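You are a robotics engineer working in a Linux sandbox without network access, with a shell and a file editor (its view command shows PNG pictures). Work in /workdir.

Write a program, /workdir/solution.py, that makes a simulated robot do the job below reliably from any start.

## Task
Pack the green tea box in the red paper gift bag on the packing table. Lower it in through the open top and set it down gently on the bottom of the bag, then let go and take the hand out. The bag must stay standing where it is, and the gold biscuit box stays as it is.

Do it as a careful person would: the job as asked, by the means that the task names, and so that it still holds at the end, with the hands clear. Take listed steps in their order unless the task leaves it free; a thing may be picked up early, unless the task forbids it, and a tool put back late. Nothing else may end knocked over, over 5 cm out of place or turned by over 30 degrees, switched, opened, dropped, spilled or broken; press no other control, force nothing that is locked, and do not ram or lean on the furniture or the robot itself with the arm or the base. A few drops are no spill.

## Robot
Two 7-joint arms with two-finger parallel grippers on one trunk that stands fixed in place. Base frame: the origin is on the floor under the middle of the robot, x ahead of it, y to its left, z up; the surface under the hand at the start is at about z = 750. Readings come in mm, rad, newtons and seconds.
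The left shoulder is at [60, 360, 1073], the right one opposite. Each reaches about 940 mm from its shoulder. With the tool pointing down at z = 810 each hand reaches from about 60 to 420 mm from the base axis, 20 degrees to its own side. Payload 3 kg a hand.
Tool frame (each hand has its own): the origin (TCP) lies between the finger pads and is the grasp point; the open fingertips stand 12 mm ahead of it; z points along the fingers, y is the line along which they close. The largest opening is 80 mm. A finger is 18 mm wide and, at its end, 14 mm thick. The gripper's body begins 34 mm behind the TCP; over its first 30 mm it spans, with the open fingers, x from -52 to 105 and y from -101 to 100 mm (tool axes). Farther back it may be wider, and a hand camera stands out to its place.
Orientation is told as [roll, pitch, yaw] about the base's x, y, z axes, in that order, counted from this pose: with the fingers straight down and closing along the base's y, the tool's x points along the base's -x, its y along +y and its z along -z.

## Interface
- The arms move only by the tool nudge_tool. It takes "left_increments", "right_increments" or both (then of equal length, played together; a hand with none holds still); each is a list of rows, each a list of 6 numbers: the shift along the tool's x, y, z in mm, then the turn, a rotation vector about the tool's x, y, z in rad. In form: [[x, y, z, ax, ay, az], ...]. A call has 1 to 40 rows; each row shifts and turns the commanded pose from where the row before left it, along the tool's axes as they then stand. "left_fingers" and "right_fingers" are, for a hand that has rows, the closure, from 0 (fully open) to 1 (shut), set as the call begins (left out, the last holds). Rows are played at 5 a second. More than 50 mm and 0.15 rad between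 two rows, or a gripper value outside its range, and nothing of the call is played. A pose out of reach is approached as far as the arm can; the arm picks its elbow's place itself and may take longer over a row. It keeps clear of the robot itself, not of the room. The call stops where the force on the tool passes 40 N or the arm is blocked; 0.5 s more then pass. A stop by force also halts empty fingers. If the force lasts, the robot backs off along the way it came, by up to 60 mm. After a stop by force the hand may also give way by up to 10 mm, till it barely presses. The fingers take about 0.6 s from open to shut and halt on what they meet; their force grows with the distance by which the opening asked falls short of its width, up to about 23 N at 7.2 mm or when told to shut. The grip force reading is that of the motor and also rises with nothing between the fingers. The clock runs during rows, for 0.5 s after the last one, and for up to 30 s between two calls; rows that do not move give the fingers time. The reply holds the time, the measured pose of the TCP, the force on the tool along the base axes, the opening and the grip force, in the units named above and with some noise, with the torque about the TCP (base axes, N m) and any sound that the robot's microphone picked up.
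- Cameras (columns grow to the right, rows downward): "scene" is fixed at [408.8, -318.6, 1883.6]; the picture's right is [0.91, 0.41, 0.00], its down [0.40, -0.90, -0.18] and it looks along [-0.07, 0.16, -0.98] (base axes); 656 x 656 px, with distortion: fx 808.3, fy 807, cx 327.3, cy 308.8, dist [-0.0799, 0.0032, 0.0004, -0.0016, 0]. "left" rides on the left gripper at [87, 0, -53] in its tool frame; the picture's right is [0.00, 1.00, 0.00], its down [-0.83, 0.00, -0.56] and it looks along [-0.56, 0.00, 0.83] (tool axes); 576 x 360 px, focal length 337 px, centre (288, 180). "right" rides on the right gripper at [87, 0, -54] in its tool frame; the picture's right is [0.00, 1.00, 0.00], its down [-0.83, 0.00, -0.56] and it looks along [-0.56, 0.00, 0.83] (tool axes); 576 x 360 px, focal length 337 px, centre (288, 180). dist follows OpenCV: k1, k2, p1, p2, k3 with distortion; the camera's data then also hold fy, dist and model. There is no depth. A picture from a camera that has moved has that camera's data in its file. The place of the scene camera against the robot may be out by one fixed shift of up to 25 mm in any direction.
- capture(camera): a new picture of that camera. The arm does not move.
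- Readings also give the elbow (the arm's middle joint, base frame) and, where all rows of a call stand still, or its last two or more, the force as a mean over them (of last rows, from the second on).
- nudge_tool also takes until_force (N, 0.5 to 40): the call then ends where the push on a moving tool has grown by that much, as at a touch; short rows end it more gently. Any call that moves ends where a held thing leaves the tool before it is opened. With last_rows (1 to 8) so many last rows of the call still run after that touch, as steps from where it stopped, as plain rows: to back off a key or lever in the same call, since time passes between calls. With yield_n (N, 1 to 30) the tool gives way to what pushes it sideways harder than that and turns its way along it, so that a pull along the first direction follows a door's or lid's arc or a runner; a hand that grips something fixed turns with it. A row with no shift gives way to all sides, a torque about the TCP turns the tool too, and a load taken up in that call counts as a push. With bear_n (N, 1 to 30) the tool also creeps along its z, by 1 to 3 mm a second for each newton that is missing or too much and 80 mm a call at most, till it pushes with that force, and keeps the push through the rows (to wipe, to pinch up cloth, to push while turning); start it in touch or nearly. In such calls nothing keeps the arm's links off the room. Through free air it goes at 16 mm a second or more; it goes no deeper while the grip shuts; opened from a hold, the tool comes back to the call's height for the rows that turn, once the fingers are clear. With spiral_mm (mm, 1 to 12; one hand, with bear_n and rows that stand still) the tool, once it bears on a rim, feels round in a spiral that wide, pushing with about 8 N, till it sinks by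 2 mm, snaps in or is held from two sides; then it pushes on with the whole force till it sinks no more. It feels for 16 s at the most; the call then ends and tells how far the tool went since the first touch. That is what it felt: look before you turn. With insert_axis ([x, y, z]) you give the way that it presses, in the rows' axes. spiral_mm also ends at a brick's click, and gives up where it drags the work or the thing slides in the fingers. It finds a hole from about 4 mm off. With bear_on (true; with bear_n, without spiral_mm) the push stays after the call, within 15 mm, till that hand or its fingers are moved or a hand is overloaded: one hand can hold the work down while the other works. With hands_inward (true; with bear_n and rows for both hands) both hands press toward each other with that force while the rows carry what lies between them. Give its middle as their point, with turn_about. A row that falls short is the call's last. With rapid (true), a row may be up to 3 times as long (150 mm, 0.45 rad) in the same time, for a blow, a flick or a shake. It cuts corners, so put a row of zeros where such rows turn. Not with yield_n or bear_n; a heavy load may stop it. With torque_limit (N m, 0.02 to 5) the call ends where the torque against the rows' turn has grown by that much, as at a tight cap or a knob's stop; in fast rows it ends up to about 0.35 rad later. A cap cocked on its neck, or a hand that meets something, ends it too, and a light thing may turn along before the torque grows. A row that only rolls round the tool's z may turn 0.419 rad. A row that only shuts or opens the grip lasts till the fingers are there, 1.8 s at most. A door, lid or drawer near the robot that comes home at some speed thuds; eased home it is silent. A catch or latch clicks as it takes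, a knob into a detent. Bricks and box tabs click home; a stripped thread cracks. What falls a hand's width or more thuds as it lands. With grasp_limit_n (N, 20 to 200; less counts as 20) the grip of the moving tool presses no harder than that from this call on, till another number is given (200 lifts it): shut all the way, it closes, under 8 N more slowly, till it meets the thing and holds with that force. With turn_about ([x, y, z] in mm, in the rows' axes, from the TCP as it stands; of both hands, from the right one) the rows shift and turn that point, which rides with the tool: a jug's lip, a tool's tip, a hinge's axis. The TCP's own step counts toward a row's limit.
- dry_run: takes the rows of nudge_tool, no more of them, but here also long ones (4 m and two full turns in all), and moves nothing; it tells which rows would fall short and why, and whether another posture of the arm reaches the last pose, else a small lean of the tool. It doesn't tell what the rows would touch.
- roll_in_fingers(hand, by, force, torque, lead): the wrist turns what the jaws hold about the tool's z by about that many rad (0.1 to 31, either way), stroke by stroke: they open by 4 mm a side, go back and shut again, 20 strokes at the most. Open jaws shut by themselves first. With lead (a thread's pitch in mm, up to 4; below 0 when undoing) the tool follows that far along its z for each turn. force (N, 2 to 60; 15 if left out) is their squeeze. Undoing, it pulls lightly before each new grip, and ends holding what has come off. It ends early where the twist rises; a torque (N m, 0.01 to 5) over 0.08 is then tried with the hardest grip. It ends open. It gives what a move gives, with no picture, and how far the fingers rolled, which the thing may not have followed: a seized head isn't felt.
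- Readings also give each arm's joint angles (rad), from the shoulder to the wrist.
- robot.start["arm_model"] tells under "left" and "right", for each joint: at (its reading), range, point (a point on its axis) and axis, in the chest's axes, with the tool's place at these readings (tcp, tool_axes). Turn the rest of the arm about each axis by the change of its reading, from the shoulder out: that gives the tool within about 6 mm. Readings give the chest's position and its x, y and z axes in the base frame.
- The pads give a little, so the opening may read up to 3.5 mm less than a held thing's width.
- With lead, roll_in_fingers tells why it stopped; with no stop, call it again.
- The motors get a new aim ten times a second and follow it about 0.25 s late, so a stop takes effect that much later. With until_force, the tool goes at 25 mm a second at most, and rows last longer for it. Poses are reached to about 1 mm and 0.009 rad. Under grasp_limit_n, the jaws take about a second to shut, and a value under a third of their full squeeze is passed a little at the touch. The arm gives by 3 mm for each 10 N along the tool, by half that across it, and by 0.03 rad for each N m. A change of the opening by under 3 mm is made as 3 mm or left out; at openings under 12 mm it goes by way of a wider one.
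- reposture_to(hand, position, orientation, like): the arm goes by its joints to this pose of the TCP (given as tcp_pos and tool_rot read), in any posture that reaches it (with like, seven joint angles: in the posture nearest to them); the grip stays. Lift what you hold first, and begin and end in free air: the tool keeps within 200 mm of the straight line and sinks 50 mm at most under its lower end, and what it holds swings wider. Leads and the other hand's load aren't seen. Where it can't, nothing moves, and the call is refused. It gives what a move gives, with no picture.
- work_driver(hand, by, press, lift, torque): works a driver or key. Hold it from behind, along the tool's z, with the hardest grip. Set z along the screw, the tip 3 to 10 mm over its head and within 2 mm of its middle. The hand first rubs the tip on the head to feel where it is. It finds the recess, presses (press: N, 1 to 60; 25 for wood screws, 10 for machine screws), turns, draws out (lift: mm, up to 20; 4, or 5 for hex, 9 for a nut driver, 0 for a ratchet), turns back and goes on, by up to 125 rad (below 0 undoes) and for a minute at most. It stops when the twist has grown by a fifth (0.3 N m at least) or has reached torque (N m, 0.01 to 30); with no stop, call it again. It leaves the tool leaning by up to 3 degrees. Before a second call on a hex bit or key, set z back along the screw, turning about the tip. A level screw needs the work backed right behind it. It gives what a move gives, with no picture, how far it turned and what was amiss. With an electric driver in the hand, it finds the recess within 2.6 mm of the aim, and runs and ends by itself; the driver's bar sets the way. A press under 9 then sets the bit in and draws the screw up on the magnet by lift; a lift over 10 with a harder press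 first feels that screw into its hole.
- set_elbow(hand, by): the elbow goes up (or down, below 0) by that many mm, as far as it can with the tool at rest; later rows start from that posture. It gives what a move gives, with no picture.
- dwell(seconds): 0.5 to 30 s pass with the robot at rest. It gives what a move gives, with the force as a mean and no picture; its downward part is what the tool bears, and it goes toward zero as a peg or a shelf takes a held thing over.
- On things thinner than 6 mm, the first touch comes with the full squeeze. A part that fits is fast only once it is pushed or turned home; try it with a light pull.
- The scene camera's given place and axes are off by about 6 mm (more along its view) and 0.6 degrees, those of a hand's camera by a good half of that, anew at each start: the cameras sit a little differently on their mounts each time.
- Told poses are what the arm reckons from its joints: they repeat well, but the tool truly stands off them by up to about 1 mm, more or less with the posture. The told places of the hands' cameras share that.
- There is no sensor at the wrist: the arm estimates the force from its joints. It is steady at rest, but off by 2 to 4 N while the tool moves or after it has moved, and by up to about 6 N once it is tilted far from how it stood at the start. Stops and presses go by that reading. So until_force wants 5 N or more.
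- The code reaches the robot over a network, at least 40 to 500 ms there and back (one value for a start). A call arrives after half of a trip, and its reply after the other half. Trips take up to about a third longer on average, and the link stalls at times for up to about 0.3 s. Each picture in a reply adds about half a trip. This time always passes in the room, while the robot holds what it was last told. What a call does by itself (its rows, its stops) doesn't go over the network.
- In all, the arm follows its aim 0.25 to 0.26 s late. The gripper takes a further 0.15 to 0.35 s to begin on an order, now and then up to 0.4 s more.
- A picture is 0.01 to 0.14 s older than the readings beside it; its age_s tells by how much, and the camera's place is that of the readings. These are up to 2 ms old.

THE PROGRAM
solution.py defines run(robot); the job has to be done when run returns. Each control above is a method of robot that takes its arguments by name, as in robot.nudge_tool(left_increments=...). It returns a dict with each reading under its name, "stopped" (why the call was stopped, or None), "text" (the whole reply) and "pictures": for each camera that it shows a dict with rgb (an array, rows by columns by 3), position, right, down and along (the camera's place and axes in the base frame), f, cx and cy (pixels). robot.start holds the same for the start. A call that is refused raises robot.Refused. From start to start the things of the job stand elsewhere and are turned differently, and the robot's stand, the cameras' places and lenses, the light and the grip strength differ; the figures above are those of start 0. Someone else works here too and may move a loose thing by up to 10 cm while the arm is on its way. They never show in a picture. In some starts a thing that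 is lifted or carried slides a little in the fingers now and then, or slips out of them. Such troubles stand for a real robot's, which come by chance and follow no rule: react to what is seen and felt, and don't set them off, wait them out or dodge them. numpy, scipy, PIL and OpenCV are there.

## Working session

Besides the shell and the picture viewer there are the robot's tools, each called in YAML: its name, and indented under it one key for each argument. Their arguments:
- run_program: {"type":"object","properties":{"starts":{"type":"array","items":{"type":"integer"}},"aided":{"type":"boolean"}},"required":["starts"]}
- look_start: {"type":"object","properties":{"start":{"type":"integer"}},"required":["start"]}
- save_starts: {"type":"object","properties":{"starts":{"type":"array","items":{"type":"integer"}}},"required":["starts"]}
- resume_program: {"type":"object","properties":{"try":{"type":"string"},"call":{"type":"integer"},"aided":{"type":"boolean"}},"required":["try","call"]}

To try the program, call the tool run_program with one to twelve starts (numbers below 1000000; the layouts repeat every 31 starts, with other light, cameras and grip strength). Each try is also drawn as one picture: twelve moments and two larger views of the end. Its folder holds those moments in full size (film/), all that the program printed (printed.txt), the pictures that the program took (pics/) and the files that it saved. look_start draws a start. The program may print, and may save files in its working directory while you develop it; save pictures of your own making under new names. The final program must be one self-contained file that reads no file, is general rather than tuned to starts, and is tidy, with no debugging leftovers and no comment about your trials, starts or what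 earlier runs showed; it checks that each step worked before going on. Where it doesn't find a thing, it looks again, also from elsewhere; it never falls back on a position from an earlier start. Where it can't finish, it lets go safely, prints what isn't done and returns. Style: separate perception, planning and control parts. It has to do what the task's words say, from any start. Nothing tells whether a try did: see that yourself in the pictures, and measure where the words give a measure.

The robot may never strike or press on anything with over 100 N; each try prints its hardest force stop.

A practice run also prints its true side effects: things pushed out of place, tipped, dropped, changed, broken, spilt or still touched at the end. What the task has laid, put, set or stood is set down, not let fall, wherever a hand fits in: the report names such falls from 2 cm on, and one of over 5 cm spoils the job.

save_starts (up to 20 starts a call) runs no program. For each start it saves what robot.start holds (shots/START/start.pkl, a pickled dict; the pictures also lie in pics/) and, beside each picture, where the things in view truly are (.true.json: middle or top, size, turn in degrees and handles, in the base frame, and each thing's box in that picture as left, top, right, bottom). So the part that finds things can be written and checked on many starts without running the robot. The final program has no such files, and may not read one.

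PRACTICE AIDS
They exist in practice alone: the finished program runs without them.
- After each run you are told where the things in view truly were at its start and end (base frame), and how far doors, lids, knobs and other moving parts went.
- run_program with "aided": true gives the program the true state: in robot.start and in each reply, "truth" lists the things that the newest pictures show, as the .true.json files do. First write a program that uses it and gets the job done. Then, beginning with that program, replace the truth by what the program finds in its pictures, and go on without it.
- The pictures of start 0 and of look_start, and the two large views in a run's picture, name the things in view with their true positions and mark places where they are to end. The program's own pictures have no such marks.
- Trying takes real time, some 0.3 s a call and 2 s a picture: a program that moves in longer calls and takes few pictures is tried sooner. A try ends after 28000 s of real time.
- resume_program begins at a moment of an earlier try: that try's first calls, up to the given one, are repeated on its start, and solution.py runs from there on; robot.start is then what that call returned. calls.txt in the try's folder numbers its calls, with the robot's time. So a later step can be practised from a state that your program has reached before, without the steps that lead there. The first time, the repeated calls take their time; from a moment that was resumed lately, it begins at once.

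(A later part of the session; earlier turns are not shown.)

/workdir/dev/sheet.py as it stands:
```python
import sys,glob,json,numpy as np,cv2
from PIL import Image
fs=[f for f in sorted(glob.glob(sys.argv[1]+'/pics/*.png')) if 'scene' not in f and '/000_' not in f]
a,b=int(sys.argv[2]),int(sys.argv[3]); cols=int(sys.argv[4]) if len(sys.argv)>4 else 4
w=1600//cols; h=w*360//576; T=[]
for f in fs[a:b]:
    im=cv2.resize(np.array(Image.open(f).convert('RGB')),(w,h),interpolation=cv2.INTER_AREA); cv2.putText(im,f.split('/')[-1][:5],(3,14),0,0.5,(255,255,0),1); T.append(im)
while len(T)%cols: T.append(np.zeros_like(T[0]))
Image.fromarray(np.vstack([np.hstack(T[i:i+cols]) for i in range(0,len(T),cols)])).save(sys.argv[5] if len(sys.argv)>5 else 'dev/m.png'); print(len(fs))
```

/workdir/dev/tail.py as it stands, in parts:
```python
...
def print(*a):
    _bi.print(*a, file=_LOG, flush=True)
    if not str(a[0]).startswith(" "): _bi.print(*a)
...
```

```bash
cd /workdir && grep -h -B4 -A0 "slipped" runs/04[6-9]*/log.txt runs/050*/log.txt | grep -v "^    \|pic" | cut -c1-130 | head -120
```

```text
  t98 l 6r [722.4 290.7 930.5] hd156 ln22 w44.0 F[0.5, 0.8, -2.7] q[0.11, 0.4, -0.0, 2.03, 0.31, 0.36, -0.58]  
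  t101 l 12r [ 721.9  291.6 1212.8] hd156 ln22 w44.0 F[1.0, -0.1, -2.6] q[0.13, 0.11, -0.06, 1.68, 0.15, 0.99, -0.4]  
  t103 l 38r [ 704.9  263.  1211.5] hd142 ln22 w8.6 F[-0.2, -0.5, 0.8] q[0.13, 0.08, -0.02, 1.71, 0.23, 1.02, -0.64] stopped in ro
Setback: the box slipped out of the fingers.
--
  t24 l 5r [541.4 613.2 869.6] hd97 ln22 w44.2 F[-1.1, 0.2, -1.0] q[-0.6, 0.38, 0.04, 2.1, 0.43, 0.88, -2.33]  
  t26 l 6r [538.  638.5 931.1] hd97 ln22 w34.2 F[-1.8, -0.9, -1.1] q[-0.63, 0.29, 0.01, 2.05, 0.39, 1.02, -2.31] stopped in row 6 
Setback: the box slipped out of the fingers.
--
  t101 l 12r [ 610.   690.4 1210.9] hd-92 ln22 w44.2 F[-1.2, 0.0, -4.2] q[-0.83, 0.15, 0.41, 1.6, -0.42, 1.26, 1.22]  
  t102 r 9r [ 297.9  -15.  1345.3] hd180 ln0 w80.1 F[1.3, 1.8, 0.7] q[0.84, -0.35, 0.09, 1.73, 0.03, 1.76, 0.94] stopped in row 4 
Setback: the box slipped out of the fingers.
--
  t175 l 5r [601.  788.6 871.3] hd134 ln22 w44.2 F[-0.6, 0.9, -1.1] q[-1.59, 1.11, 1.1, 1.61, -0.68, 0.96, -1.21]  
  t177 l 5r [600.1 788.8 931.5] hd134 ln22 w44.2 F[-1.0, 0.4, -3.7] q[-1.62, 1.03, 1.16, 1.6, -0.61, 1.05, -1.22]  
  t178 l 12r [ 599.4  788.5 1069.3] hd134 ln22 w34.2 F[-1.6, -0.4, -0.6] q[-1.66, 0.9, 1.31, 1.48, -0.52, 1.26, -1.2] stopped in r
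Setback: the box slipped out of the fingers.
--
  t287 l 6r [627.9 731.4 931. ] hd135 ln22 w44.2 F[-1.0, -0.5, -3.2] q[-1.29, 0.67, 0.74, 1.74, -0.07, 0.83, -1.41]  
  t290 l 12r [ 627.3  730.7 1211.9] hd135 ln22 w44.2 F[-0.8, -0.3, -3.7] q[-1.29, 0.48, 0.83, 1.27, 0.03, 1.44, -1.31]  
  t292 l 32r [ 607.3  662.2 1211.1] hd119 ln22 w2.6 F[-0.1, 0.6, -1.7] q[-1.37, 0.34, 0.92, 1.45, 0.12, 1.48, -1.57] stopped in ro
Setback: the box slipped out of the fingers.
--
  t624 l 5r [674.6 637.3 818.3] hd-55 ln-55 w44.2 F[-1.0, 2.2, -0.3] q[-1.27, 1.04, 0.8, 1.68, 0.41, 0.78, 1.13]  
  t628 l 40r [673.9 637.2 976.6] hd-55 ln-55 w0.0 F[-1.3, -0.1, -1.4] q[-1.38, 0.77, 0.93, 1.74, 0.46, 0.93, 1.28] stopped in row 
Setback: the box slipped out of the fingers.
--
  t893 l 5r [679.3 631.6 866.5] hd110 ln0 w44.2 F[-1.0, -0.6, -1.1] q[-1.37, 1.4, 1.43, 1.61, -1.4, 1.42, -1.02]  
  t896 l 40r [ 684.7  613.8 1018.1] hd110 ln0 w17.7 F[-0.6, -1.2, -0.9] q[-1.34, 1.24, 1.61, 1.53, -1.24, 1.62, -1.01] stopped in 
Setback: the box slipped out of the fingers.
--
  t37 l 5r [470.3 -92.7 870.2] hd86 ln0 w44.1 F[0.0, -0.7, 0.6] q[0.85, 0.46, -0.01, 1.99, 0.02, 0.69, -0.82]  
  t39 l 15r [440.2 -65.6 892.1] hd86 ln-0 w34.3 F[0.0, -3.7, 0.9] q[0.85, 0.32, -0.01, 2.14, 0.0, 0.68, -0.8] stopped in row 8 (le
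Setback: the box slipped out of the fingers.
--
  t33 r 6r [457.5 -18.5 930.9] hd33 ln22 w43.9 F[3.2, -2.3, -1.5] q[0.26, 0.35, 0.46, 1.97, -0.09, 1.24, -2.93]  
  t36 r 12r [ 455.3  -18.4 1211.9] hd32 ln22 w43.9 F[1.7, -1.8, -1.2] q[0.25, 0.17, 0.5, 1.47, -0.01, 1.9, -2.96]  
  t38 r 14r [ 468.7 -185.8 1212.9] hd8 ln22 w10.8 F[2.3, -0.9, 0.0] q[0.04, -0.12, 0.3, 1.79, 0.11, 1.84, -2.94] stopped in row 9 
Setback: the box slipped out of the fingers.
--
  t212 r 5r [570.6  99.9 871.7] hd-168 ln22 w43.9 F[0.9, 3.2, 1.8] q[-1.32, -1.24, 1.89, 1.81, 1.35, 0.81, -0.12]  
  t214 r 5r [570.   95.8 930.4] hd-169 ln22 w34.0 F[1.7, 1.5, -0.5] q[-1.28, -1.17, 1.8, 1.84, 1.26, 0.88, -0.09] stopped in row 5
Setback: the box slipped out of the fingers.
--
  t243 r 5r [628.1 106.  870.7] hd-164 ln22 w43.9 F[-0.1, 0.7, 1.3] q[-1.46, -1.41, 1.8, 1.62, 1.49, 0.96, -0.21]  
  t245 r 6r [627.6 102.7 931.1] hd-164 ln22 w43.9 F[1.3, 1.8, -1.0] q[-1.44, -1.35, 1.71, 1.64, 1.43, 1.05, -0.2]  
  t246 r 12r [ 627.3  102.3 1009.8] hd-164 ln22 w17.3 F[0.8, 1.5, 0.8] q[-1.43, -1.26, 1.61, 1.61, 1.33, 1.14, -0.18] stopped in r
Setback: the box slipped out of the fingers.
--
  t39 r 5r [379.3 354.2 870.3] hd-90 ln22 w44.2 F[1.3, -0.8, -0.9] q[0.96, 0.83, 0.21, 1.48, 0.04, 0.5, -0.52]  
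  t40 r 6r [378.9 358.  913. ] hd-90 ln22 w34.3 F[1.4, 0.0, 0.2] q[0.97, 0.77, 0.21, 1.47, 0.04, 0.56, -0.5] stopped in row 5 (rig
Setback: the box slipped out of the fingers.
--
  t154 l 5r [379.9 336.8 870.9] hd45 ln22 w44.4 F[1.4, -0.5, 2.1] q[0.56, -0.14, -0.61, 2.79, 0.26, 0.77, -2.6]  
  t156 l 6r [381.1 340.2 931. ] hd46 ln22 w44.4 F[2.0, -1.3, -2.0] q[0.48, -0.34, -0.56, 2.76, 0.1, 0.96, -2.44]  
  t159 l 12r [ 380.4  340.5 1172.3] hd46 ln22 w14.0 F[2.6, -0.4, 1.0] q[0.44, -0.64, -0.42, 2.35, 0.06, 1.63, -2.22] stopped in ro
Setback: the box slipped out of the fingers.
--
  t702 r 5r [ 404.8 -258.2  930.2] hd-22 ln22 w44.2 F[0.7, -0.2, -2.7] q[0.68, -0.17, -0.49, 2.61, 0.16, 1.01, -2.65]  
  t705 r 12r [ 404.3 -258.5 1212.2] hd-22 ln22 w44.2 F[1.2, -0.8, -2.3] q[0.68, -0.47, -0.41, 2.11, 0.08, 1.75, -2.42]  
  t707 r 14r [ 430.7 -155.8 1214. ] hd-12 ln22 w1.0 F[2.7, -1.1, -0.6] q[0.78, -0.24, -0.34, 1.93, 0.16, 1.74, -2.46] stopped in r
Setback: the box slipped out of the fingers.
--
  t885 r 5r [ 445.5 -293.2  817.8] hd-170 ln-45 w44.2 F[1.1, -1.6, 1.5] q[-0.58, 0.63, 0.76, 2.15, -0.36, 1.37, 0.31]  
  t891 r 40r [ 432.5 -288.6  894.7] hd-107 ln-3 w1.0 F[0.4, -1.2, -0.1] q[-0.63, -0.22, 0.89, 2.77, 0.25, 0.56, -1.25] stopped in 
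Setback: the box slipped out of the fingers.
--
  t942 r 5r [ 429.3 -311.5  818.2] hd66 ln-35 w44.2 F[2.1, -0.5, -1.1] q[-0.58, 0.15, 0.63, 2.74, 1.57, 0.46, 0.51]  
  t945 r 40r [ 428.9 -310.8  937. ] hd66 ln-35 w0.0 F[3.1, 0.2, -1.5] q[-0.61, -0.39, 0.63, 2.84, 1.27, 0.82, 0.99] stopped in row
Setback: the box slipped out of the fingers.
--
  t1069 l 5r [ 415.6 -281.9  817.2] hd15 ln-35 w44.2 F[-0.5, -0.1, -0.5] q[1.04, 0.91, 0.18, 1.4, -0.94, 0.98, -1.13]  
  t1078 l 40r [ 466.4 -290.9 1023.4] hd92 ln6 w44.2 F[0.3, -1.8, -2.3] q[0.81, 0.74, 0.3, 1.14, -0.16, 1.2, -0.46]  
  t1086 l 40r [ 527.5 -302.2  970.4] hd-174 ln56 w1.0 F[1.4, 0.8, -0.8] q[1.49, 0.92, -0.61, 1.3, -0.64, 0.77, 1.68] stopped in ro
Setback: the box slipped out of the fingers.
--
  t1123 r 5r [ 504.2 -305.2  871.2] hd5 ln22 w44.2 F[-0.1, -1.0, 3.7] q[0.07, 0.23, 0.05, 2.29, -0.0, 1.0, -3.11]  
  t1124 r 5r [ 500.7 -305.2  930.2] hd6 ln22 w34.3 F[1.2, -0.7, -0.9] q[0.07, 0.11, 0.05, 2.28, 0.0, 1.14, -3.12] stopped in row 5
Setback: the box slipped out of the fingers.
--
  t1155 r 5r [ 479.8 -306.6  871.2] hd5 ln22 w44.2 F[1.0, -0.4, 1.0] q[0.27, 0.18, -0.15, 2.38, 0.06, 0.97, -3.15]  
  t1157 r 5r [ 477.4 -306.2  930.3] hd5 ln22 w44.2 F[1.7, -1.5, -4.4] q[0.27, 0.05, -0.15, 2.36, 0.02, 1.12, -3.12]  
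  t1160 r 12r [ 477.  -305.9 1180.6] hd5 ln22 w0.0 F[0.5, -0.4, -2.2] q[0.27, -0.19, -0.13, 1.95, -0.01, 1.75, -3.09] stopped in r
Setback: the box slipped out of the fingers.
--
  t152 r 5r [427.4 160.  870.6] hd66 ln22 w44.0 F[-0.3, -0.7, 1.1] q[0.35, 0.96, 0.89, 1.43, -0.71, 1.5, -2.95]  
  t154 r 6r [402.5 151.6 931. ] hd67 ln22 w44.0 F[-0.7, 0.6, -1.7] q[0.28, 0.85, 0.98, 1.52, -0.66, 1.55, -2.92]  
  t156 r 12r [ 402.8  151.9 1069.1] hd67 ln22 w28.2 F[0.5, 0.7, 0.8] q[0.3, 0.72, 1.04, 1.33, -0.56, 1.8, -2.99] stopped in row 6 
Setback: the box slipped out of the fingers.
--
  t24 l 5r [541.3 612.9 870.9] hd97 ln22 w44.2 F[-0.5, 0.4, 0.2] q[-0.61, 0.37, 0.04, 2.11, 0.43, 0.88, -2.33]  
  t26 l 6r [556.9 633.6 930.9] hd97 ln22 w44.2 F[-1.2, 0.1, -3.8] q[-0.62, 0.33, 0.02, 2.0, 0.39, 1.04, -2.28]  
  t27 l 12r [ 556.7  633.3 1003.8] hd97 ln22 w26.4 F[-0.1, -0.1, -0.2] q[-0.62, 0.22, 0.02, 1.94, 0.36, 1.19, -2.22] stopped in ro
Setback: the box slipped out of the fingers.
--
  t27 r 5r [605.8  -4.6 871.7] hd-116 ln22 w44.1 F[0.9, 1.6, -0.3] q[0.48, 0.49, 0.11, 2.04, 0.5, 0.32, -1.01]  
  t29 r 6r [627.6   0.  931.6] hd-116 ln22 w34.2 F[0.2, 0.8, 0.0] q[0.5, 0.42, 0.06, 1.97, 0.42, 0.46, -0.92] stopped in row 6 (ri
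Setback: the box slipped out of the fingers.
--
  t92 r 5r [402.2   1.1 871.2] hd-94 ln22 w44.4 F[1.2, -0.7, -0.6] q[0.62, 0.18, 0.24, 2.51, 0.9, 0.24, -1.51]  
  t94 r 5r [402.1   1.7 930.8] hd-95 ln22 w44.4 F[1.1, -0.4, -3.0] q[0.63, 0.01, 0.2, 2.54, 0.71, 0.36, -1.3]  
  t96 r 12r [ 400.6    1.7 1212. ] hd-94 ln22 w16.1 F[1.3, -0.7, -1.0] q[0.54, -0.38, 0.16, 2.19, 0.38, 1.07, -0.93] stopped in ro
Setback: the box slipped out of the fingers.
--
  t152 l 5r [575.9 176.7 818.2] hd-102 ln-35 w44.4 F[-0.6, -0.5, 1.9] q[0.31, 0.48, -0.09, 2.14, 1.0, 0.81, 0.77]  
  t161 l 40r [ 577.1  147.7 1022.3] hd-178 ln6 w44.4 F[1.1, -0.7, -1.9] q[0.46, 0.04, -0.06, 2.17, -0.06, 0.84, 0.46]  
  t169 l 40r [580.2 113.  934.2] hd88 ln55 w0.0 F[-0.5, -0.3, 1.2] q[0.45, 0.3, -0.23, 2.18, 1.34, 1.03, -2.34] stopped in row 40 
Setback: the box slipped out of the fingers.
```

```bash
cd /workdir && cat dev/t_fall.py; cat dev/tail_slip.py | head -40; grep -v "^  t\|pic" runs/050_start131/log.txt | head -60 | cut -c1-170
```

```text
import sys; sys.path.insert(0,'dev')
import fake, sol
from fake import *
rng=np.random.default_rng(0)
def risk(box,h):
    hit=np.zeros(4); N=150
    for _ in range(N):
        up=min(rng.uniform(100,480),340); a=direction(h); c=direction(h+np.pi/2)
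        p=box.centre-0.42*up*a*rng.uniform(0.6,1.1); B=[Block.resting(box.centre+(p-box.centre)*s,h,ON_SIDE) for s in (0.5,1)]
        if rng.uniform()<0.6: s=rng.choice([-1,1])*rng.uniform(70,140); B+=[Block.resting(p+s*c*k,h,FLAT) for k in (0.5,1)]
        sp=np.vstack([edge_spheres(b) for b in B]); q=(sp[:,:3]-W.origin)@W.axes
        hit+=[gap_to(sp,[W.gold])<-5,gap_to(sp,W.others[:2])<-3,gap_to(sp,[W.bag.block])<-15,q[:,0].min()<-350]
    return hit/N
TOT=[]
ch=J.choose_step
def choose(s):
    st=ch(s)
    if isinstance(st,Pack):
        g=st.pick.grip; box=s.scene.tea; h=g.on(box).heading; alt=False
        for stance in s.stances():
            if stance.chain.hand in s.packers:
                for o in (70,54):
                    pick=plan_pick(stance,replace(g,heading=g.heading+np.pi,opening=o),s.scene,AMPLE); lift=pick and plan_lift(pick.loaded,s.scene.bystanders)
                    alt=alt or bool(lift and plan_packing(lift.end,s.scene))
        r=[risk(box,h),risk(box,h+np.pi)]; room=[gap_to(as_spheres([at_height(box.centre-120*direction(x),TABLE_Z)]),s.scene.bystanders) for x in (h,h+np.pi)]
        OUT.append(f"now {(r[0]*100).round()} room{room[0]:.0f} alt{int(alt)} {(r[1]*100).round()} room{room[1]:.0f}")
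        TOT.append([r[0],r[1] if alt and room[1]>room[0] else r[0], r[1] if alt and r[1][:2].sum()<r[0][:2].sum() else r[0]])
    return st
J.choose_step=choose
for i in range(31): run_case(i)
print((np.mean(TOT,axis=0)*100).round())


# ---------------- development tail ----------------
import pickle as _pickle, time as _time
np.set_printoptions(suppress=True, linewidth=200, precision=1)
_PICS = []
import builtins as _bi
_LOG = open("log.txt", "w")
def print(*a):
    _bi.print(*a, file=_LOG, flush=True)
    if not str(a[0]).startswith(" "): _bi.print(*a)
def _truth(reply):
    t = reply.get("truth")
    if not t: return ""
    out = []
    for x in (t["things"] if isinstance(t, dict) else t):
        if x["name"] == "tea box": out.append(f"tea {x.get('centre')} y{x.get('yaw')} t{x.get('tilt')}")
        if x["name"] == "red gift bag": out.append(f"bag {np.mean(x['corners'], axis=0) if 'corners' in x else x.get('centre')} top {x.get('top_z')}")
    return " TRUE " + "; ".join(out)
_nudge = Body.nudge
def nudge(self, hand, rows, **o):
    try: return _nudge(self, hand, rows, **o)
    finally:
        r = self.readings; p = self.pose(hand)
        print(f"  t{r['time']:.0f} {hand[0]} {len(rows)}r {p.point} hd{np.degrees(wrap(p.heading)):.0f} ln{np.degrees(p.lean):.0f} w{r[hand+'_gripper_width']} F{r[hand+'_wrist_force']} q{np.round(r[hand+'_joint angles'],2).tolist()}", (r['stopped'] or '')[:110], ('TEXT ' + r['text'][:300].replace('\n', ' | ')) if any(k in r['text'] for k in ('short', 'reach', 'sound', 'heard', 'thud', 'block')) else '')
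Body.nudge = nudge
def picture(self, camera):
    r = self.robot.capture(camera=camera); p = dict(r["pictures"][camera])
    print(f"  pic{len(_PICS)} {camera}{_truth(r)}")
    _PICS.append(dict(p, cam=camera, state={k: v for k, v in self.readings.items() if k not in ('pictures', 'text', 'truth')}, truth=r.get("truth")))
    return p
Body.picture = picture
def _log(name, show):
    f = globals()[name]
    def g(*a, **k):
        r = f(*a, **k); print(f"    {name}:", show(r, *a)); return r
    globals()[name] = g
_b = lambda b: f"{b.centre} y{np.degrees(wrap(b.yaw, np.pi)):.1f}"
_log("fit_rim", lambda r, *a: f"{_b(r.bag)} m{r.match:.2f} len{r.length:.0f} ends{r.ends:.0f}")
_log("sight_box", lambda r, v, c, s: r and f"{'tea' if len(s) > 1 else 'gold'} {_b(r.block)} m{r.match:.2f} {r.whole}")
    fit_mount: [-0.8  0.8 -4. ]
    fit_mount: [3.7 0.9 6.6]
    sight_box: tea [367.1 323.7 815. ] y-89.5 m0.86 True
    sight_box: None
    sight_box: None
    sight_box: gold [512.4 327.3 815. ] y-89.9 m0.86 True
    sight_box: None
    sight_box: gold [525.4 328.4 815. ] y89.6 m0.92 True
    plan_giving_way: [ 348.1 -220.9 1326. ]
    fit_rim: [ 501.1   51.5 1046. ] y86.8 m0.98 len965 ends270
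    sight_box: tea [378.5 333.  815. ] y-89.4 m0.82 True
    sight_box: tea [378.3 331.4 815. ] y89.9 m0.96 True
    sight_box: gold [505.8 334.8 815. ] y-77.0 m0.43 False
    sight_box: gold [527.1 332.6 815. ] y89.0 m0.68 True
Pack h130 r ln22 o28 w70 gap18 room88 waryFalse views5 cpu0
    plan_giving_way: [ 348.7  498.1 1326. ]
    refit: [379.2 326.7 815. ] y89.6 m0.89
    sight_held_box: d[-2.7 -0.3  2.7] swing0.0
Setback: the box slipped out of the fingers.
    plan_giving_way: [ 189.7  -67.6 1326. ]
    fit_rim: [ 500.7   49.1 1046. ] y86.9 m0.98 len935 ends270
    sight_box: tea [353.3 359.1 795. ] y-67.6 m0.65 False
    sight_box: tea [379.  335.5 815. ] y-89.5 m0.97 True
    sight_box: gold [513.  328.7 815. ] y89.8 m0.77 False
    sight_box: gold [527.5 329.6 815. ] y-89.3 m0.91 True
Move h130 l ln-35 o0 w70 gap35 to [400. 360.] waryTrue views3 cpu17
    refit: [379.1 336.3 815. ] y-89.2 m1.00
    sight_held_box: d[-0.1  0.2  1. ] swing-0.2
    sight_held_box: d[-2.9  0.2 -2.3] swing-3.5
    fit_rim: [ 501.4   51.5 1046. ] y86.8 m0.97 len940 ends250
    sight_box: tea [400.4 361.9 815. ] y45.8 m0.92 True
    plan_giving_way: [ 318.8 -172.  1326. ]
    sight_box: tea [400.9 360.1 815. ] y45.7 m0.97 True
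    sight_box: gold [527.4 329.6 815. ] y90.0 m0.91 False
    sight_box: gold [527.  331.6 815. ] y89.8 m0.67 True
Pack h130 l ln22 o28 w70 gap39 room113 waryFalse views8 cpu1
    refit: [399.  356.8 815. ] y45.4 m0.99
    sight_held_box: d[-0.8  0.1 -0.6] swing-0.6
Setback: the box slipped out of the fingers.
    fit_rim: [ 501.2   51.2 1046. ] y86.9 m0.97 len975 ends265
    sight_box: tea [327.7 287.  815. ] y50.0 m0.26 False
    sight_box: tea [254.7 304.  772.5] y44.7 m0.97 False
    sight_box: tea [253.6 301.5 772.5] y45.0 m0.98 True
    sight_box: gold [492.6 348.  815. ] y70.0 m0.34 False
Drag r gap15 ln15 [253.6 301.5 772.5] y45.0 to [310.  240.  772.5] y75.0
    plan_giving_way: [ 342.9  509.5 1326. ]
    refit: [257.1 301.8 772.5] y44.4 m0.99
    plan_giving_way: [ 337.4 -200.7 1326. ]
    fit_rim: [ 501.3   51.  1046. ] y86.9 m0.98 len980 ends270
    sight_box: tea [304.  247.7 772.5] y72.2 m0.97 False
    sight_box: tea [305.  245.1 772.5] y72.1 m0.98 True
    sight_box: gold [399.7 161.3 815. ] y84.9 m0.39 True
    sight_box: gold [526.  330.5 815. ] y-89.7 m0.92 True
    plan_giving_way: [ 375.1 -304.7 1326. ]
Setback: no arm finds a way to take the box into the bag.
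    fit_rim: [ 501.2   51.4 1046. ] y86.9 m0.98 len980 ends270
    sight_box: tea [303.9 248.  772.5] y72.3 m0.98 False
    sight_box: tea [304.9 245.  772.5] y72.2 m0.98 True
    sight_box: gold [400.1 169.1 815. ] y85.4 m0.40 True
    sight_box: gold [525.6 330.3 815. ] y89.6 m0.91 True
```

```bash
cd /workdir && sed -n 140,330p src/0_head.py; cat src/1_perception.py
```

```text
    @staticmethod
    def resting(place, yaw, size):
        return Block(at_height(place, TABLE_Z + size[2] / 2), yaw_matrix(yaw), size)

    @property
    def yaw(self):
        return azimuth(self.axes[:, 0])

    @property
    def corners(self):
        return self.centre + (self.SIGNS * self.size) @ self.axes.T

    def distance(self, points):
        """Signed distance of points from the surface."""
        beyond = np.abs((points - self.centre) @ self.axes) - np.array(self.size) / 2
        return np.linalg.norm(np.maximum(beyond, 0), axis=-1) + np.minimum(beyond.max(axis=-1), 0)

    def seen_from(self, tool):
        """The same cuboid in the frame of a tool."""
        return Block((self.centre - tool.point) @ tool.axes, tool.axes.T @ self.axes, self.size)

    def carried_by(self, tool):
        """The inverse of seen_from."""
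        return Block(tool.point + tool.axes @ self.centre, tool.axes @ self.axes, self.size)


@dataclass(frozen=True, eq=False)
class Bag:
    """The standing bag: the middle of its rim and the direction of its length."""
    centre: np.ndarray
    yaw: float

    def point(self, along, across, height):
        return at_height(self.centre, TABLE_Z) + yaw_matrix(self.yaw) @ [along, across, height]

    @property
    def rim(self):
        return self.centre + RIM_OUTLINE @ yaw_matrix(self.yaw)[:, :2].T

    @property
    def rim_points(self):
        return np.linspace(self.rim, np.roll(self.rim, -1, axis=0), 8, endpoint=False).reshape(-1, 3)

    @property
    def block(self):
        return Block.resting(self.centre, self.yaw, BAG_SIZE)

    def holds(self, box):
        return self.block.distance(box.centre) < -20.0


def displacement(thing, other, radius):
    """How far the ends of a box or bag of that half length lie from those of the other."""
    return flat_distance(thing.centre, other.centre) + radius * abs(wrap(thing.yaw - other.yaw, np.pi))


# ======================================================================================================
# Perception
# ======================================================================================================

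MOUNT_SPREAD = np.array([2.0, 2.0, 4.0, 0.002, 0.002, 0.004])   # how far a camera may sit off its told place
FINGER_LINE = 0.22        # a hand camera sees its own fingers below this many focal lengths under the centre
GLOSS_SINE = 0.7          # an upright printed face mirrors the table unless it is seen more steeply than this
PAD_OUTLINE = np.array([[10, 0, 7.8], [10, 8.5, 7.8], [10, 8.5, -7], [10, 7.5, -7], [1, 7.5, -7]])
PAD_EDGES = ((0, 1), (1, 2), (3, 4))
WORKSPACE = ((100.0, 1200.0), (-1050.0, 1050.0))


class View:
    """One picture with its camera, and maps of the colours that matter."""

    def __init__(self, picture, on_hand, mount):
        self.origin = np.array(picture["position"], float)
        self.axes = Rotation.from_matrix(np.column_stack([picture[k] for k in ("right", "down", "along")])).as_matrix()
        self.mount = mount
        self.lens = np.array([[picture["f"], 0, picture["cx"]],
                              [0, picture.get("fy", picture["f"]), picture["cy"]], [0, 0, 1]], float)
        self.distortion = np.array(picture.get("dist", np.zeros(5)), float)
        self.height, self.width = picture["rgb"].shape[:2]
        self.free_rows = min(self.height, int(picture["cy"] + FINGER_LINE * picture["f"])) if on_hand else self.height

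        light = np.log(cv2.GaussianBlur(picture["rgb"].astype(np.float32), (0, 0), 0.7) + 4)
        self.brightness = light[..., 1]
        self.redness, self.blueness = light[..., 0] - light[..., 1], light[..., 2] - light[..., 1]
        wood = (np.abs(self.redness - 0.2) < 0.12) & (np.abs(self.blueness + 0.55) < 0.25)
        self.wood_blueness = float(np.median(self.blueness[wood])) if wood.sum() > 500 else -0.55
        self.magenta = self.redness + 0.5 * self.blueness
        vivid = np.clip(np.minimum(-self.magenta - 0.2, -self.redness + 0.05) / 0.4, 0, 1)
        in_glare = np.clip(np.minimum(-self.redness, 0.3 - self.blueness) / 0.25, 0, 1)
        near_vivid = cv2.dilate(cv2.erode((vivid > 0.5).astype(np.uint8), np.ones((3, 3))), np.ones((63, 63)))
        self.green = np.maximum(vivid, in_glare * near_vivid)
        self.gold = (np.clip((self.wood_blueness - self.blueness - 0.12) / 0.36, 0, 1)
                     * np.clip((0.65 - self.redness) / 0.2, 0, 1) * np.clip((self.redness + 0.05) / 0.15, 0, 1))
        self.red = (self.redness > 0.5) & (self.magenta > 0.2)
        self.paper = (self.blueness > -0.42) & (np.abs(self.redness - 0.03) < 0.15)
        self.warmth = np.clip(self.redness - 0.3 * self.blueness, 0, 0.9)

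    def mounted(self, mount):
        view = copy(self)
        view.mount = mount
        return view

    def frame(self, mount=None):
        """The camera's origin and axes, corrected for how it sits on its mount."""
        mount = self.mount if mount is None else mount
        return self.origin + self.axes @ mount[:3], self.axes @ turn_matrix(mount[3:])

    def project(self, points, mount=None):
        """Pixels of points; far outside the picture for what is behind or beside the camera."""
        origin, axes = self.frame(mount)
        local = (points - origin) @ axes
        x, y = np.clip(local[:, :2] / np.maximum(local[:, 2:], 1.0), -50, 50).T
        k1, k2, p1, p2, k3 = self.distortion
        r = np.minimum(x * x + y * y, 1.0)
        scale = 1 + r * (k1 + r * (k2 + r * k3))
        near = r < 1.0
        u = x * scale + near * (2 * p1 * x * y + p2 * (r + 2 * x * x))
        v = y * scale + near * (2 * p2 * x * y + p1 * (r + 2 * y * y))
        return np.column_stack([u, v]) * np.diag(self.lens)[:2] + self.lens[:2, 2] - 0.5

    def on_level(self, pixels, z):
        """Where the rays of the pixels meet the level z."""
        origin, axes = self.frame()
        flat = cv2.undistortPoints(np.reshape(pixels, (-1, 1, 2)) + 0.5, self.lens, self.distortion)[:, 0]
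        rays = np.column_stack([flat, np.ones(len(flat))]) @ axes.T
        return origin + rays * ((z - origin[2]) / np.minimum(rays[:, 2:], -1e-3))

    def shows(self, pixels, margin=0.0, rows=None):
        limit = np.array([self.width, rows or self.free_rows]) - 1 - margin
        return np.all((pixels >= margin) & (pixels <= limit), axis=-1)

    @staticmethod
    def sample(image, pixels):
        return map_coordinates(np.asarray(image, np.float32), [pixels[..., 1], pixels[..., 0]], order=1, mode="nearest")


def in_workspace(point):
    return all(low < value < high for value, (low, high) in zip(point, WORKSPACE))


def level_grid(cell, z, border=0.0):
    """Points all over the workspace at that height, by x and y."""
    xs, ys = (np.arange(low - border, high + border, cell) for low, high in WORKSPACE)
    return np.stack(np.meshgrid(xs, ys, [z], indexing="ij"), axis=-1)[:, :, 0]


# ---- Fitting outlines to edges -----------------------------------------------------------------------

@dataclass
class Outline:
    """Samples on the edges of a model, each a weighted mean of the model's vertices."""
    weights: np.ndarray
    pixels: np.ndarray
    normals: np.ndarray

    @staticmethod
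    def of(view, vertices, edges, count):
        """Sample each edge (from, to, a point on its inner side) count(from, to) times; the normals point outward."""
        weights, tangents, insides = [np.zeros((0, len(vertices)))], [np.zeros((0, 3))], [np.zeros((0, 3))]
        for a, b, inside in edges:
            share = np.linspace(0, 1, 2 * count(a, b) + 1)[1::2]
            rows = np.zeros((len(share), len(vertices)))
            rows[:, a], rows[:, b] = 1 - share, share
            weights.append(rows)
            tangents.append(np.tile(vertices[b] - vertices[a], (len(share), 1)))
            insides.append(np.tile(inside, (len(share), 1)))
        weights, tangents, insides = np.vstack(weights), np.vstack(tangents), np.vstack(insides)
        points = weights @ vertices
        pixels = view.project(points)
        normals = (view.project(points + 0.01 * tangents) - pixels)[:, ::-1] * [1, -1]
        normals /= np.linalg.norm(normals, axis=1, keepdims=True) + 1e-9
        inward = view.project(points + 0.01 * (insides - points)) - pixels
        normals *= -np.sign(np.sum(normals * inward, axis=1, keepdims=True))
        return Outline(weights, pixels, normals)

    def select(self, keep):
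        return Outline(self.weights[keep], self.pixels[keep], self.normals[keep])

    def snapped(self, image, reach, least_step):
        """The samples moved along their normals to where the image rises most; those without an edge go."""
        offsets = np.arange(-reach - 2, reach + 2.1, 0.5)
        line = self.pixels[:, None] + offsets[:, None] * self.normals[:, None]
        beside = self.normals[:, None, ::-1] * [1, -1]
        profile = sum(View.sample(image, line + k * beside) for k in (-1, 0, 1)) / 3
        step, offsets = profile[:, 6:] - profile[:, :-6], offsets[3:-3]
        best = np.argmax((step * (1 - 0.3 * np.abs(offsets) / reach))[:, 1:-1], axis=1) + 1
        before, peak, after = (step[np.arange(len(best)), best + k] for k in (-1, 0, 1))
        fraction = np.clip(0.25 * (after - before) / np.maximum(2 * peak - before - after, 1e-6), -0.5, 0.5)
        pixels = self.pixels + (offsets[best] + fraction)[:, None] * self.normals
        return Outline(self.weights, pixels, self.normals).select(peak > least_step)

    def misfit(self, view, vertices, mount=None):
        return np.sum((view.project(self.weights @ vertices, mount) - self.pixels) * self.normals, axis=1)


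def robust(misfit, scale):
    """Residuals whose squares grow only slowly beyond scale."""
    return np.sign(misfit) * scale * np.sqrt(np.log1p((misfit / scale) ** 2))


def solve(residuals, start, spread):
    """Least squares for a correction that is expected to stay within spread of zero."""
    def with_prior(scaled):
        return np.concatenate([residuals(scaled * spread), scaled])

    return least_squares(with_prior, start / spread, method="lm", max_nfev=400).x * spread


# ---- The hand camera's place on its mount ------------------------------------------------------------

def fit_mount(view, tool, opening):
    """The correction to a hand camera's told place that puts the black finger pads where it sees them, or None."""
    pad = PAD_OUTLINE + [0, opening / 2, 0]
    pads = [tool.point + (pad * [1, side, 1]) @ tool.axes.T for side in (1, -1)]
    vertices = np.vstack(pads)
    edges = [(len(pad) * k + a, len(pad) * k + b, pads[k].mean(axis=0)) for k in (0, 1) for a, b in PAD_EDGES]
    outline = Outline.of(view, vertices, edges, lambda a, b: 12)

    def contrast(mount):
        pixels = view.project(outline.weights @ vertices, mount)
        outside, inside = (view.sample(view.brightness, pixels + k * outline.normals) for k in (4, -4))
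        return np.clip(outside - inside, -0.7, 0.7).sum()

    across, along = np.arange(-7.5, 8, 1.5), np.arange(-12, 13, 3)
    mount = max((np.array([*shift, 0, 0, 0]) for shift in product(across, across, along)), key=contrast)
    for reach in (6, 4, 3):
        outline = Outline.of(view.mounted(mount), vertices, edges, lambda a, b: 12)
        found = outline.select(view.shows(outline.pixels, 3, view.height)).snapped(view.brightness, reach, 0.2)
        mount = solve(lambda x: robust(found.misfit(view, vertices, x), reach / 4), mount, MOUNT_SPREAD)
    return mount if np.sum(np.abs(found.misfit(view, vertices, mount)) < 1.0) > 36 else None


# ---- Boxes -------------------------------------------------------------------------------------------

def faces_shown(view, block):
    """By corner and axis, whether that face is in sight, and whether it shows the box's colour for sure."""
    eye, size = (view.frame()[0] - block.centre) @ block.axes, np.array(block.size)
    ahead = 2 * Block.SIGNS * eye - size / 2
    glossy = (size == size.min()) & (np.abs(block.axes[2]) < 0.7)
    return ahead > 0, ahead > glossy * GLOSS_SINE * np.linalg.norm(eye)


def silhouette(view, block):
    """The edges of a box that bound its colour in the picture."""
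    (in_sight, coloured), corners, edges = faces_shown(view, block), block.corners, []
    for a, (axis, step) in product(range(8), enumerate((4, 2, 1))):
        faces = [other for other in range(3) if other != axis and in_sight[a, other]]
        if not a & step and len(faces) == 1 and coloured[a, faces[0]]:
            edges.append((a, a + step, corners[coloured[:, faces[0]]].mean(axis=0)))
    pixels = view.project(corners)
    counts = np.clip(cdist(pixels, pixels) / 3, 1, 120).astype(int)
    return Outline.of(view, corners, edges, lambda a, b: counts[a, b])


def fit_block(view, colour, make_block, spread, reaches, rows=None):
    """Fit make_block(x) to the border of a colour; gives the block and how many samples were (matched, in view)."""
    x = np.zeros(len(spread))
    for reach in reaches:
        outline = silhouette(view, make_block(x))
        outline = outline.select(view.shows(outline.pixels, 3, rows))
        edges = outline.snapped(-colour, reach, 0.25)
        if len(edges.pixels) < 10:
            return make_block(x), 0, len(outline.pixels)
        x = solve(lambda y: robust(edges.misfit(view, make_block(y).corners), reach / 3), x, np.array(spread))
    block = make_block(x)
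    return block, int(np.sum(np.abs(edges.misfit(view, block.corners)) < reaches[-1] / 2)), len(outline.pixels)


def drawn(view, block, faces):
    """The mask of where the picture would show those faces, each given as a choice of corners."""
    mask = np.zeros((view.height, view.width), np.uint8)
    corners = np.round(view.project(block.corners) * 8).astype(np.int32)
    for face in faces:
        if face.any():
            cv2.fillConvexPoly(mask, cv2.convexHull(corners[face]), 1, shift=3)
    return mask[:view.free_rows] > 0


def overlap(view, block, blob):
    """How well a box and a patch of its colour cover each other, from 0 to 1."""
    coloured, whole = drawn(view, block, faces_shown(view, block)[1].T), drawn(view, block, [np.ones(8, bool)])
    blob = blob[:view.free_rows]
    return np.sum(whole & blob) / max(np.sum(coloured | blob), 1)


def colour_blobs(view, colour):
    """The patches of a colour that could be a box within reach, as (mask, middle pixel), the largest first."""
    mask = cv2.morphologyEx((colour > 0.5).astype(np.uint8), cv2.MORPH_OPEN, np.ones((3, 3)))
    mask = cv2.morphologyEx(mask, cv2.MORPH_CLOSE, np.ones((5, 5)))
    mask[view.free_rows:] = 0
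    count, labels, stats, middles = cv2.connectedComponentsWithStats(mask)
    blobs = []
    for i in sorted(range(1, count), key=lambda i: -stats[i, cv2.CC_STAT_AREA]):
        place = view.on_level(middles[i], TABLE_Z + 70)[0]
        area = stats[i, cv2.CC_STAT_AREA] * (np.linalg.norm(place - view.origin) / view.lens[0, 0]) ** 2
        if in_workspace(place) and 1200 < area < 60000:
            blobs.append((labels == i, middles[i]))
    return blobs[:4]


@dataclass
class Sighting:
    block: Block
    match: float      # 0 to 1: how well the cuboid explains the picture
    whole: bool       # all of it lies in the picture


def sight_box(view, colour, sizes):
    """The best explanation of a colour in the picture by a box resting on the table, or None."""
    sightings = []
    for (blob, middle), size in product(colour_blobs(view, colour), sizes):
        places = view.on_level(np.array([middle, middle]), TABLE_Z + size[2] * np.array([[0.6], [0.9]]))
        guesses = [Block.resting(place, yaw, size) for place in places for yaw in np.arange(0, np.pi, np.pi / 18)]
        for guess in sorted(guesses, key=lambda block: -overlap(view, block, blob))[:2]:
            sighting = refit_box(view, colour, guess)
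            sighting.match = (sighting.match + overlap(view, sighting.block, blob)) / 2
            sightings.append(sighting)
    return max(sightings, key=lambda s: s.match, default=None)


def sight_tea(view):
    return sight_box(view, view.green, (UPRIGHT, ON_SIDE, FLAT))


def sight_gold(view):
    """Depending on the light, the gold box is much or only a little yellower than the wood."""
    sightings = (sight_box(view, np.minimum(gain * view.gold, 1), (UPRIGHT,)) for gain in (1.0, 1.6))
    return max(filter(None, sightings), key=lambda sighting: sighting.match, default=None)


def best_box(sightings, least_match):
    """The box of the best sighting that is good enough, or None; one that is cut off counts for less."""
    good = [sighting for sighting in sightings if sighting and sighting.match > least_match]
    return max(good, key=lambda sighting: sighting.match + 0.3 * sighting.whole).block if good else None


def refit_box(view, colour, guess, reaches=(10, 6, 3)):
    """Fit the place and turn of a resting box, starting from a guess."""
    def moved(x):
        return Block.resting(guess.centre[:2] + x[:2], guess.yaw + x[2], guess.size)

    block, matched, in_view = fit_block(view, colour, moved, (20.0, 20.0, 0.3), reaches)
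    return Sighting(block, matched / max(in_view, 30), bool(view.shows(view.project(block.corners), 2).all()))


def fills_picture(view):
    """Whether the tea box is so near that hardly anything shows beside it; its nearest edge may then look black."""
    return np.mean((view.green > 0.5) | (view.brightness < 2.8)) > 0.88


def sight_held_box(view, tool, expected):
    """The box between the fingers, in the tool's frame, or None; it can only slide and swing in their plane."""
    def moved(x):
        swing = turn_matrix([0, x[3], 0])
        return Block(swing @ expected.centre + x[:3], swing @ expected.axes, expected.size).carried_by(tool)

    spread, reaches = (10.0, 3.0, 10.0, 0.2), (90, 60, 40, 20, 10, 6)
    block, matched, in_view = fit_block(view, view.green, moved, spread, reaches, view.height)
    seen = matched > max(0.5 * in_view, 30) or (in_view < 60 and fills_picture(view))
    return block.seen_from(tool) if seen else None


# ---- The bag -----------------------------------------------------------------------------------------

def guess_bag(view):
    """Search the level of the rim for a red line round a pale inside; gives (score, bag)."""
    cell, half = 6.0, 36
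    grid = level_grid(cell, RIM_Z, 200.0)
    pixels = view.project(grid.reshape(-1, 3))
    seen = view.shows(pixels)

    ridge = cv2.morphologyEx(view.redness, cv2.MORPH_TOPHAT, np.ones((7, 7))) > 0.15
    red = (view.red | (ridge & (view.redness > 0.28))).astype(np.uint8)
    border = cv2.dilate(red, np.ones((7, 7))) & cv2.dilate(view.paper.astype(np.uint8), np.ones((9, 9)))
    line, inside = ((view.sample(image, pixels) * seen).reshape(grid.shape[:2]).astype(np.float32)
                    for image in (border, view.paper - 0.7 - view.red))
    line = cv2.GaussianBlur(cv2.dilate(line, np.ones((2, 2)), anchor=(0, 0)), (0, 0), 0.8)

    best = (-np.inf, None)
    for yaw in np.arange(0, np.pi, np.pi / 45):
        corners = np.round((RIM_OUTLINE @ yaw_matrix(yaw)[:2, :2].T / cell + half)[:, ::-1]).astype(np.int32)
        ring, area = np.zeros((2, 2 * half + 1, 2 * half + 1), np.float32)
        cv2.polylines(ring, [corners], True, 1)
        cv2.fillPoly(area, [corners], 1)
        score = cv2.filter2D(line, -1, ring / ring.sum()) + 0.6 * cv2.filter2D(inside, -1, area / area.sum())
        if score.max() > best[0]:
            centre = grid[np.unravel_index(np.argmax(score), score.shape)]
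            best = (float(score.max()), Bag(centre, yaw if direction(yaw + np.pi / 2) @ centre > 0 else yaw - np.pi))
    return best


@dataclass
class RimFit:
    bag: Bag
    match: float      # the share of the rim in view that was found where the fit has it
    length: float     # how much of the rim was found there
    ends: float       # how much of that lies on the folded ends, which fix the place along the bag


def fit_rim(view, guess, reaches=(14, 9, 5, 3), spacing=5.0):
    """Fit the bag's place to the line where its lining ends, starting from a guess."""
    def moved(x):
        return Bag(guess.centre + [x[0], x[1], 0], guess.yaw + x[2])

    hidden = cv2.dilate((view.green > 0.5).astype(np.uint8), np.ones((9, 9)))
    x = np.zeros(3)
    for reach in reaches:
        rim = moved(x).rim
        edges = [(i, (i + 1) % len(rim), rim.mean(axis=0)) for i in range(len(rim))]
        outline = Outline.of(view, rim, edges, lambda a, b: round(np.linalg.norm(rim[a] - rim[b]) / spacing))
        outline = outline.select(view.shows(outline.pixels, 4) & (view.sample(hidden, outline.pixels) < 0.5))
        found = outline.snapped(view.warmth, reach, 0.1)
        if len(found.pixels) < 10:
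            return RimFit(guess, 0.0, 0.0, 0.0)
        x = solve(lambda y: robust(found.misfit(view, moved(y).rim), reach / 3), x, np.array([30.0, 30.0, 0.2]))
    good = np.abs(found.misfit(view, moved(x).rim)) < 2.5
    on_ends = found.weights @ (np.abs(RIM_OUTLINE[:, 1]) < 60) > 0
    return RimFit(moved(x), good.sum() / len(outline.pixels), spacing * good.sum(), spacing * np.sum(good & on_ends))


def shows_in_place(view, bag):
    """Whether the little of the rim that a close picture shows, a piece of an end among it, lies where it should."""
    fit = fit_rim(view, bag, (20, 12, 6, 4), 1.5)
    return fit.match > 0.85 and fit.ends > 5 and displacement(fit.bag, bag, 100.0) < 10


# ---- The table ---------------------------------------------------------------------------------------

def plain_wood(view):
    """The mask of where a picture shows the table's wood, smooth and of the same hue as round about."""
    wood = (view.redness > 0.05) & (view.redness < 0.45) & (np.abs(view.blueness - view.wood_blueness) < 0.3)
    smooth = cv2.morphologyEx(view.brightness, cv2.MORPH_GRADIENT, np.ones((3, 3))) < 0.3
    hue = np.clip(128 + 400 * cv2.GaussianBlur(view.magenta, (0, 0), 2), 0, 255).astype(np.uint8)
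    other_wood = cv2.morphologyEx(cv2.subtract(hue, cv2.medianBlur(hue, 71)), cv2.MORPH_OPEN, np.ones((9, 9))) > 18
    return cv2.erode((wood & smooth & ~other_wood).astype(np.uint8), np.ones((3, 3)))


class Clutter:
    """What may lie round the tea box: the space, as high as small things get, that no picture sees through."""
    CELL, LEVELS = 5.0, TABLE_Z + np.array([0.0, 20.0, 35.0, 55.0, 85.0])

    def __init__(self, views, tea):
        grid = level_grid(self.CELL, TABLE_Z)
        points, woods = grid.reshape(-1, 3), [plain_wood(view) for view in views]
        self.corner, self.rooms = grid[0, 0, :2], []
        free = (tea.distance(points) < 20.0).reshape(grid.shape[:2]).astype(np.uint8)
        for level in self.LEVELS[:-1]:
            for view, wood in zip(views, woods):
                pixels = view.project(points + (level - TABLE_Z) * UP)
                free |= (view.shows(pixels) & (view.sample(wood, pixels) > 0.5)).reshape(free.shape)
            free = cv2.morphologyEx(free, cv2.MORPH_CLOSE, np.ones((3, 3)))
            free = cv2.morphologyEx(free, cv2.MORPH_OPEN, np.ones((5, 5)))
            patches = cv2.connectedComponents(free, connectivity=4)[1]
            free = (patches == patches.flat[np.argmin(tea.distance(points + UP))]).astype(np.uint8)
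            self.rooms.append(self.CELL * cv2.distanceTransform(free, cv2.DIST_L2, 5))

    def distance(self, points):
        cells = (points[:, :2] - self.corner).T / self.CELL
        return np.min([np.hypot(map_coordinates(room, cells, order=1), np.maximum(points[:, 2] - top, 0))
                       for room, top in zip(self.rooms, self.LEVELS[1:])], axis=0)
```

```bash
cd /workdir && cat > dev/slips.py <<'E'
import re,glob,numpy as np
np.set_printoptions(suppress=True,precision=0,linewidth=200)
T=re.compile(r'  t(\d+) ([lr]) (\d+)r \[([^\]]*)\] hd(-?\d+) ln(-?\d+) w([\d.]+)(.*)')
S=re.compile(r'    sight_box: tea \[([^\]]*)\] y(-?[\d.]+) m([\d.]+) (True|False)')
out=[];picks=[]
for f in sorted(glob.glob('runs/0[2-5]*/log.txt')):
    run=int(f[5:8])
    if run<29 or run in (32,33,34,35,36,37,39,40,41,46,48): continue
    L=open(f).read().split('\n'); step=None; grasp=None; last=None; mine=[]
    for i,l in enumerate(L):
        if re.match(r'(Pack|Move|Tip|Drag) ',l): step=l; grasp=None
        m=T.match(l)
        if m:
            d=dict(t=int(m[1]),h=m[2],n=int(m[3]),p=np.array(m[4].split(),float),hd=int(m[5]),ln=int(m[6]),w=float(m[7]),rest=m[8])
            if grasp is None and step and step[:4] in('Pack','Move') and abs(d['w']-44.2)<1 and d['n']==5: grasp=d; mine.append([f[5:17],step[:9],None]); path=[]
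            if grasp and d['h']==grasp['h']: last=d; path.append(d['p'])
            tl=d['t']
        if 'slipped' in l and grasp:
            for l2 in L[i:]:
                s=S.match(l2)
                if s and float(s[3])>0.8 and s[4]=='True': break
            else: continue
            c=np.array(s[1].split(),float); a=np.radians(last['hd']); v=c-last['p']
            al=v[0]*np.cos(a)+v[1]*np.sin(a); ac=-v[0]*np.sin(a)+v[1]*np.cos(a)
            mine[-1][2]=tl-grasp['t']
            out.append((step[:9],f[5:17],tl-grasp['t'],last['p'][2]-grasp['p'][2],np.hypot(*(last['p']-grasp['p'])[:2]),last['w'],al,ac,np.hypot(*(c-grasp['p'])[:2]),c[2]-750,(float(s[2])-last['hd']+90)%180-90))
            grasp=None; step=None
    picks+=[mine]
print('step run dt rise flat w | along across dist h yaw')
for o in sorted(out,key=lambda o:(o[0],o[3],o[4])): print(o[0],o[1],*[f'{x:5.0f}' for x in o[2:]])
for m in picks:
    if any(x[2] is not None for x in m): print(m[0][0],' '.join(x[1][0]+x[1][6:].strip()+('' if x[2] is None else f'!{x[2]}') for x in m))
print(len(picks))
E
python3 dev/slips.py
```

```text
step run dt rise flat w | along across dist h yaw
Move h130 049_start167     2    22    41    34   -11   -21    18    65    -1
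Move h130 042_start105     4    27    79     0   -11   -17    59    65    -0
Move h130 049_start152     3   152    19    18   -58  -107   131    22    37
Move h90  043_start126     2    48     8    24    26    -2    34    45     3
Move h90  043_start131     2    54    17    22    14     3    30    45     2
Move h90  050_start131     6    77    14     1   -23     9    24    45    -7
Move h90  043_start126    15    77    82    34    -2    -4    87    65     7
Move h90  050_start167    17   116    64     0    14    -1    50    65    -0
Move h90  050_start131     3   119     1     0   -17     4    17    45    -6
Move h90  042_start110    13   148    51     0     1    -0    50    65    -1
Move h90  050_start131    17   153   114     1    -3     1   117    65    -1
Move h90  049_start152     4   158     1     0    -9    83    83    22    -4
Move h90  043_start131    25   386    76     0    -0   142   182    22   -66
Pack h130 029_start17/     1    40     1     1    23    -2    22    65    -1
Pack h130 042_start123     2    40    17     0    10     0    27    65    -0
Pack h130 029_start14/     2    41     3     0    19    -2    17    65     0
Pack h130 050_start131     1    43     4    34    22     0    19    65     0
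Pack h130 043_start131     1    49     1    27    13    -1    13    65     0
Pack h130 043_start131     2    50     1    34    16     1    15    65     2
Pack h130 029_start17/     1    54     1    16    15    -0    15    65    -2
Pack h130 038_start32/     2    55    21     0     1    -2    23    65    -2
Pack h130 049_start169     2    59     4    34   -29     7    30    65     5
Pack h130 050_start131     1    59     4    34     7     0     4    65    -1
Pack h130 031_start32/     2    59     0     0     9    -6    10    65    -0
Pack h130 042_start110     2    59     1    34     6    -1     6    65     0
Pack h130 043_start135     2    60     3    34   -31     7    35    65     7
Pack h130 050_start153     2    60    22    34    16   -15     3    65     1
Pack h130 038_start32/     2    60     0    16     4     8     8    65     0
Pack h130 043_start131     2    61     3    34   -12     1    11    65     7
Pack h130 049_start152     2    62    26    34    -8    -3    17    65    -9
Pack h130 044_start141     3    80     3     0    -1    10     8    65     2
Pack h130 050_start152     3   133    26    26    26    -2    49    65    -1
Pack h130 049_start169     3   139     4    17    -7   108   112    22   -90
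Pack h130 043_start126     4   156     2     0    -2  -107   105    22    71
Pack h130 029_start2/l     3   180     2    22  -106     4   108    45    -0
Pack h130 049_start152     3   198     2    34  -115    -1   114    45     1
Pack h130 050_start148     4   198    26    28  -108     4   128    45    -0
Pack h130 043_start131     4   227     1     0   -67    98   119    22   -38
Pack h130 050_start131     5   301     4    14  -116    64   131    22    -1
Pack h130 050_start131     5   309     3     0  -127    74   150    45   -32
Pack h130 049_start152     6   341     2    44  -131    -4   129    45     1
Pack h130 049_start152     7   341    74     3  -103   -24   157    45     5
Pack h130 050_start167     4   341     2    16  -145   156   212    45    -8
Pack h130 042_start110     8   341   126     0   -47   136    32    22   -83
Pack h130 049_start148     7   341    32     9   -74   128   177    22   -51
Pack h130 038_start32/    13   341   113     0  -112  -114    73    45    43
Pack h130 042_start115     6   342    44    26   -81   143   147    22   -56
Pack h130 043_start131     7   342   113    16  -117     1   225    45     3
Pack h130 050_start131     7   343   106     1  -166   -42   175    22    -5
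Pack h130 049_start169     7   343   165    11    61   290   136    22    70
Pack h130 043_start131     5   343     5    34  -129    97   165    22     0
029_start14/ P130!2 P130
029_start17/ M130 M130 P130!1 P130!1 P130
029_start2/l M130 P130!3 M90 P130
031_start32/ P130!2 P130
038_start32/ P130!2 P130!2 P130!13 M90 P130
042_start105 M130!4 M130 P130
042_start110 M130 M130 P130!8 M90!13 P130!2 P130
042_start115 P130!6 M90 P130
042_start123 M130 M130 P130!2 M130 P130
043_start126 M130 P130!4 M90!2 M90!15 P130
043_start131 P130!5 M90 P130!2 P130!1 P130!2 P130!4 M90!2 M90 M90 P130!7 M90 M90!25 M90
043_start135 M130 P130!2 P130
044_start141 M130 P130!3 P130
049_start148 M130 P130!7 M90 P130
049_start152 P130!2 M130 P130!6 M90 P130!3 M90 M130 P130!7 M90 M90 M90 M90 M90 M90!4 M90 M130!3 M90 P130
049_start167 M130!2 M130 P130
049_start169 P130!7 M90 P130!2 P130!3 M90 P130
050_start131 P130!1 M130 P130!5 M90 M90 P130!7 M90 M90!6 M90!3 M90 M90!17 P130!1 P130!5 M90 P130
050_start148 M130 M130 P130!4 M90 P130
050_start152 P130!3 M130 P130
050_start153 P130!2 M130 P130
050_start167 M130 P130!4 M90!17 M130 P130
74
```

```bash
cd /workdir && python3 dev/sheet.py runs/053_start182 30 50 5 dev/m.png; python3 dev/sheet.py runs/051_start174 42 96 8 dev/m2.png
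```

```text
75
143
```

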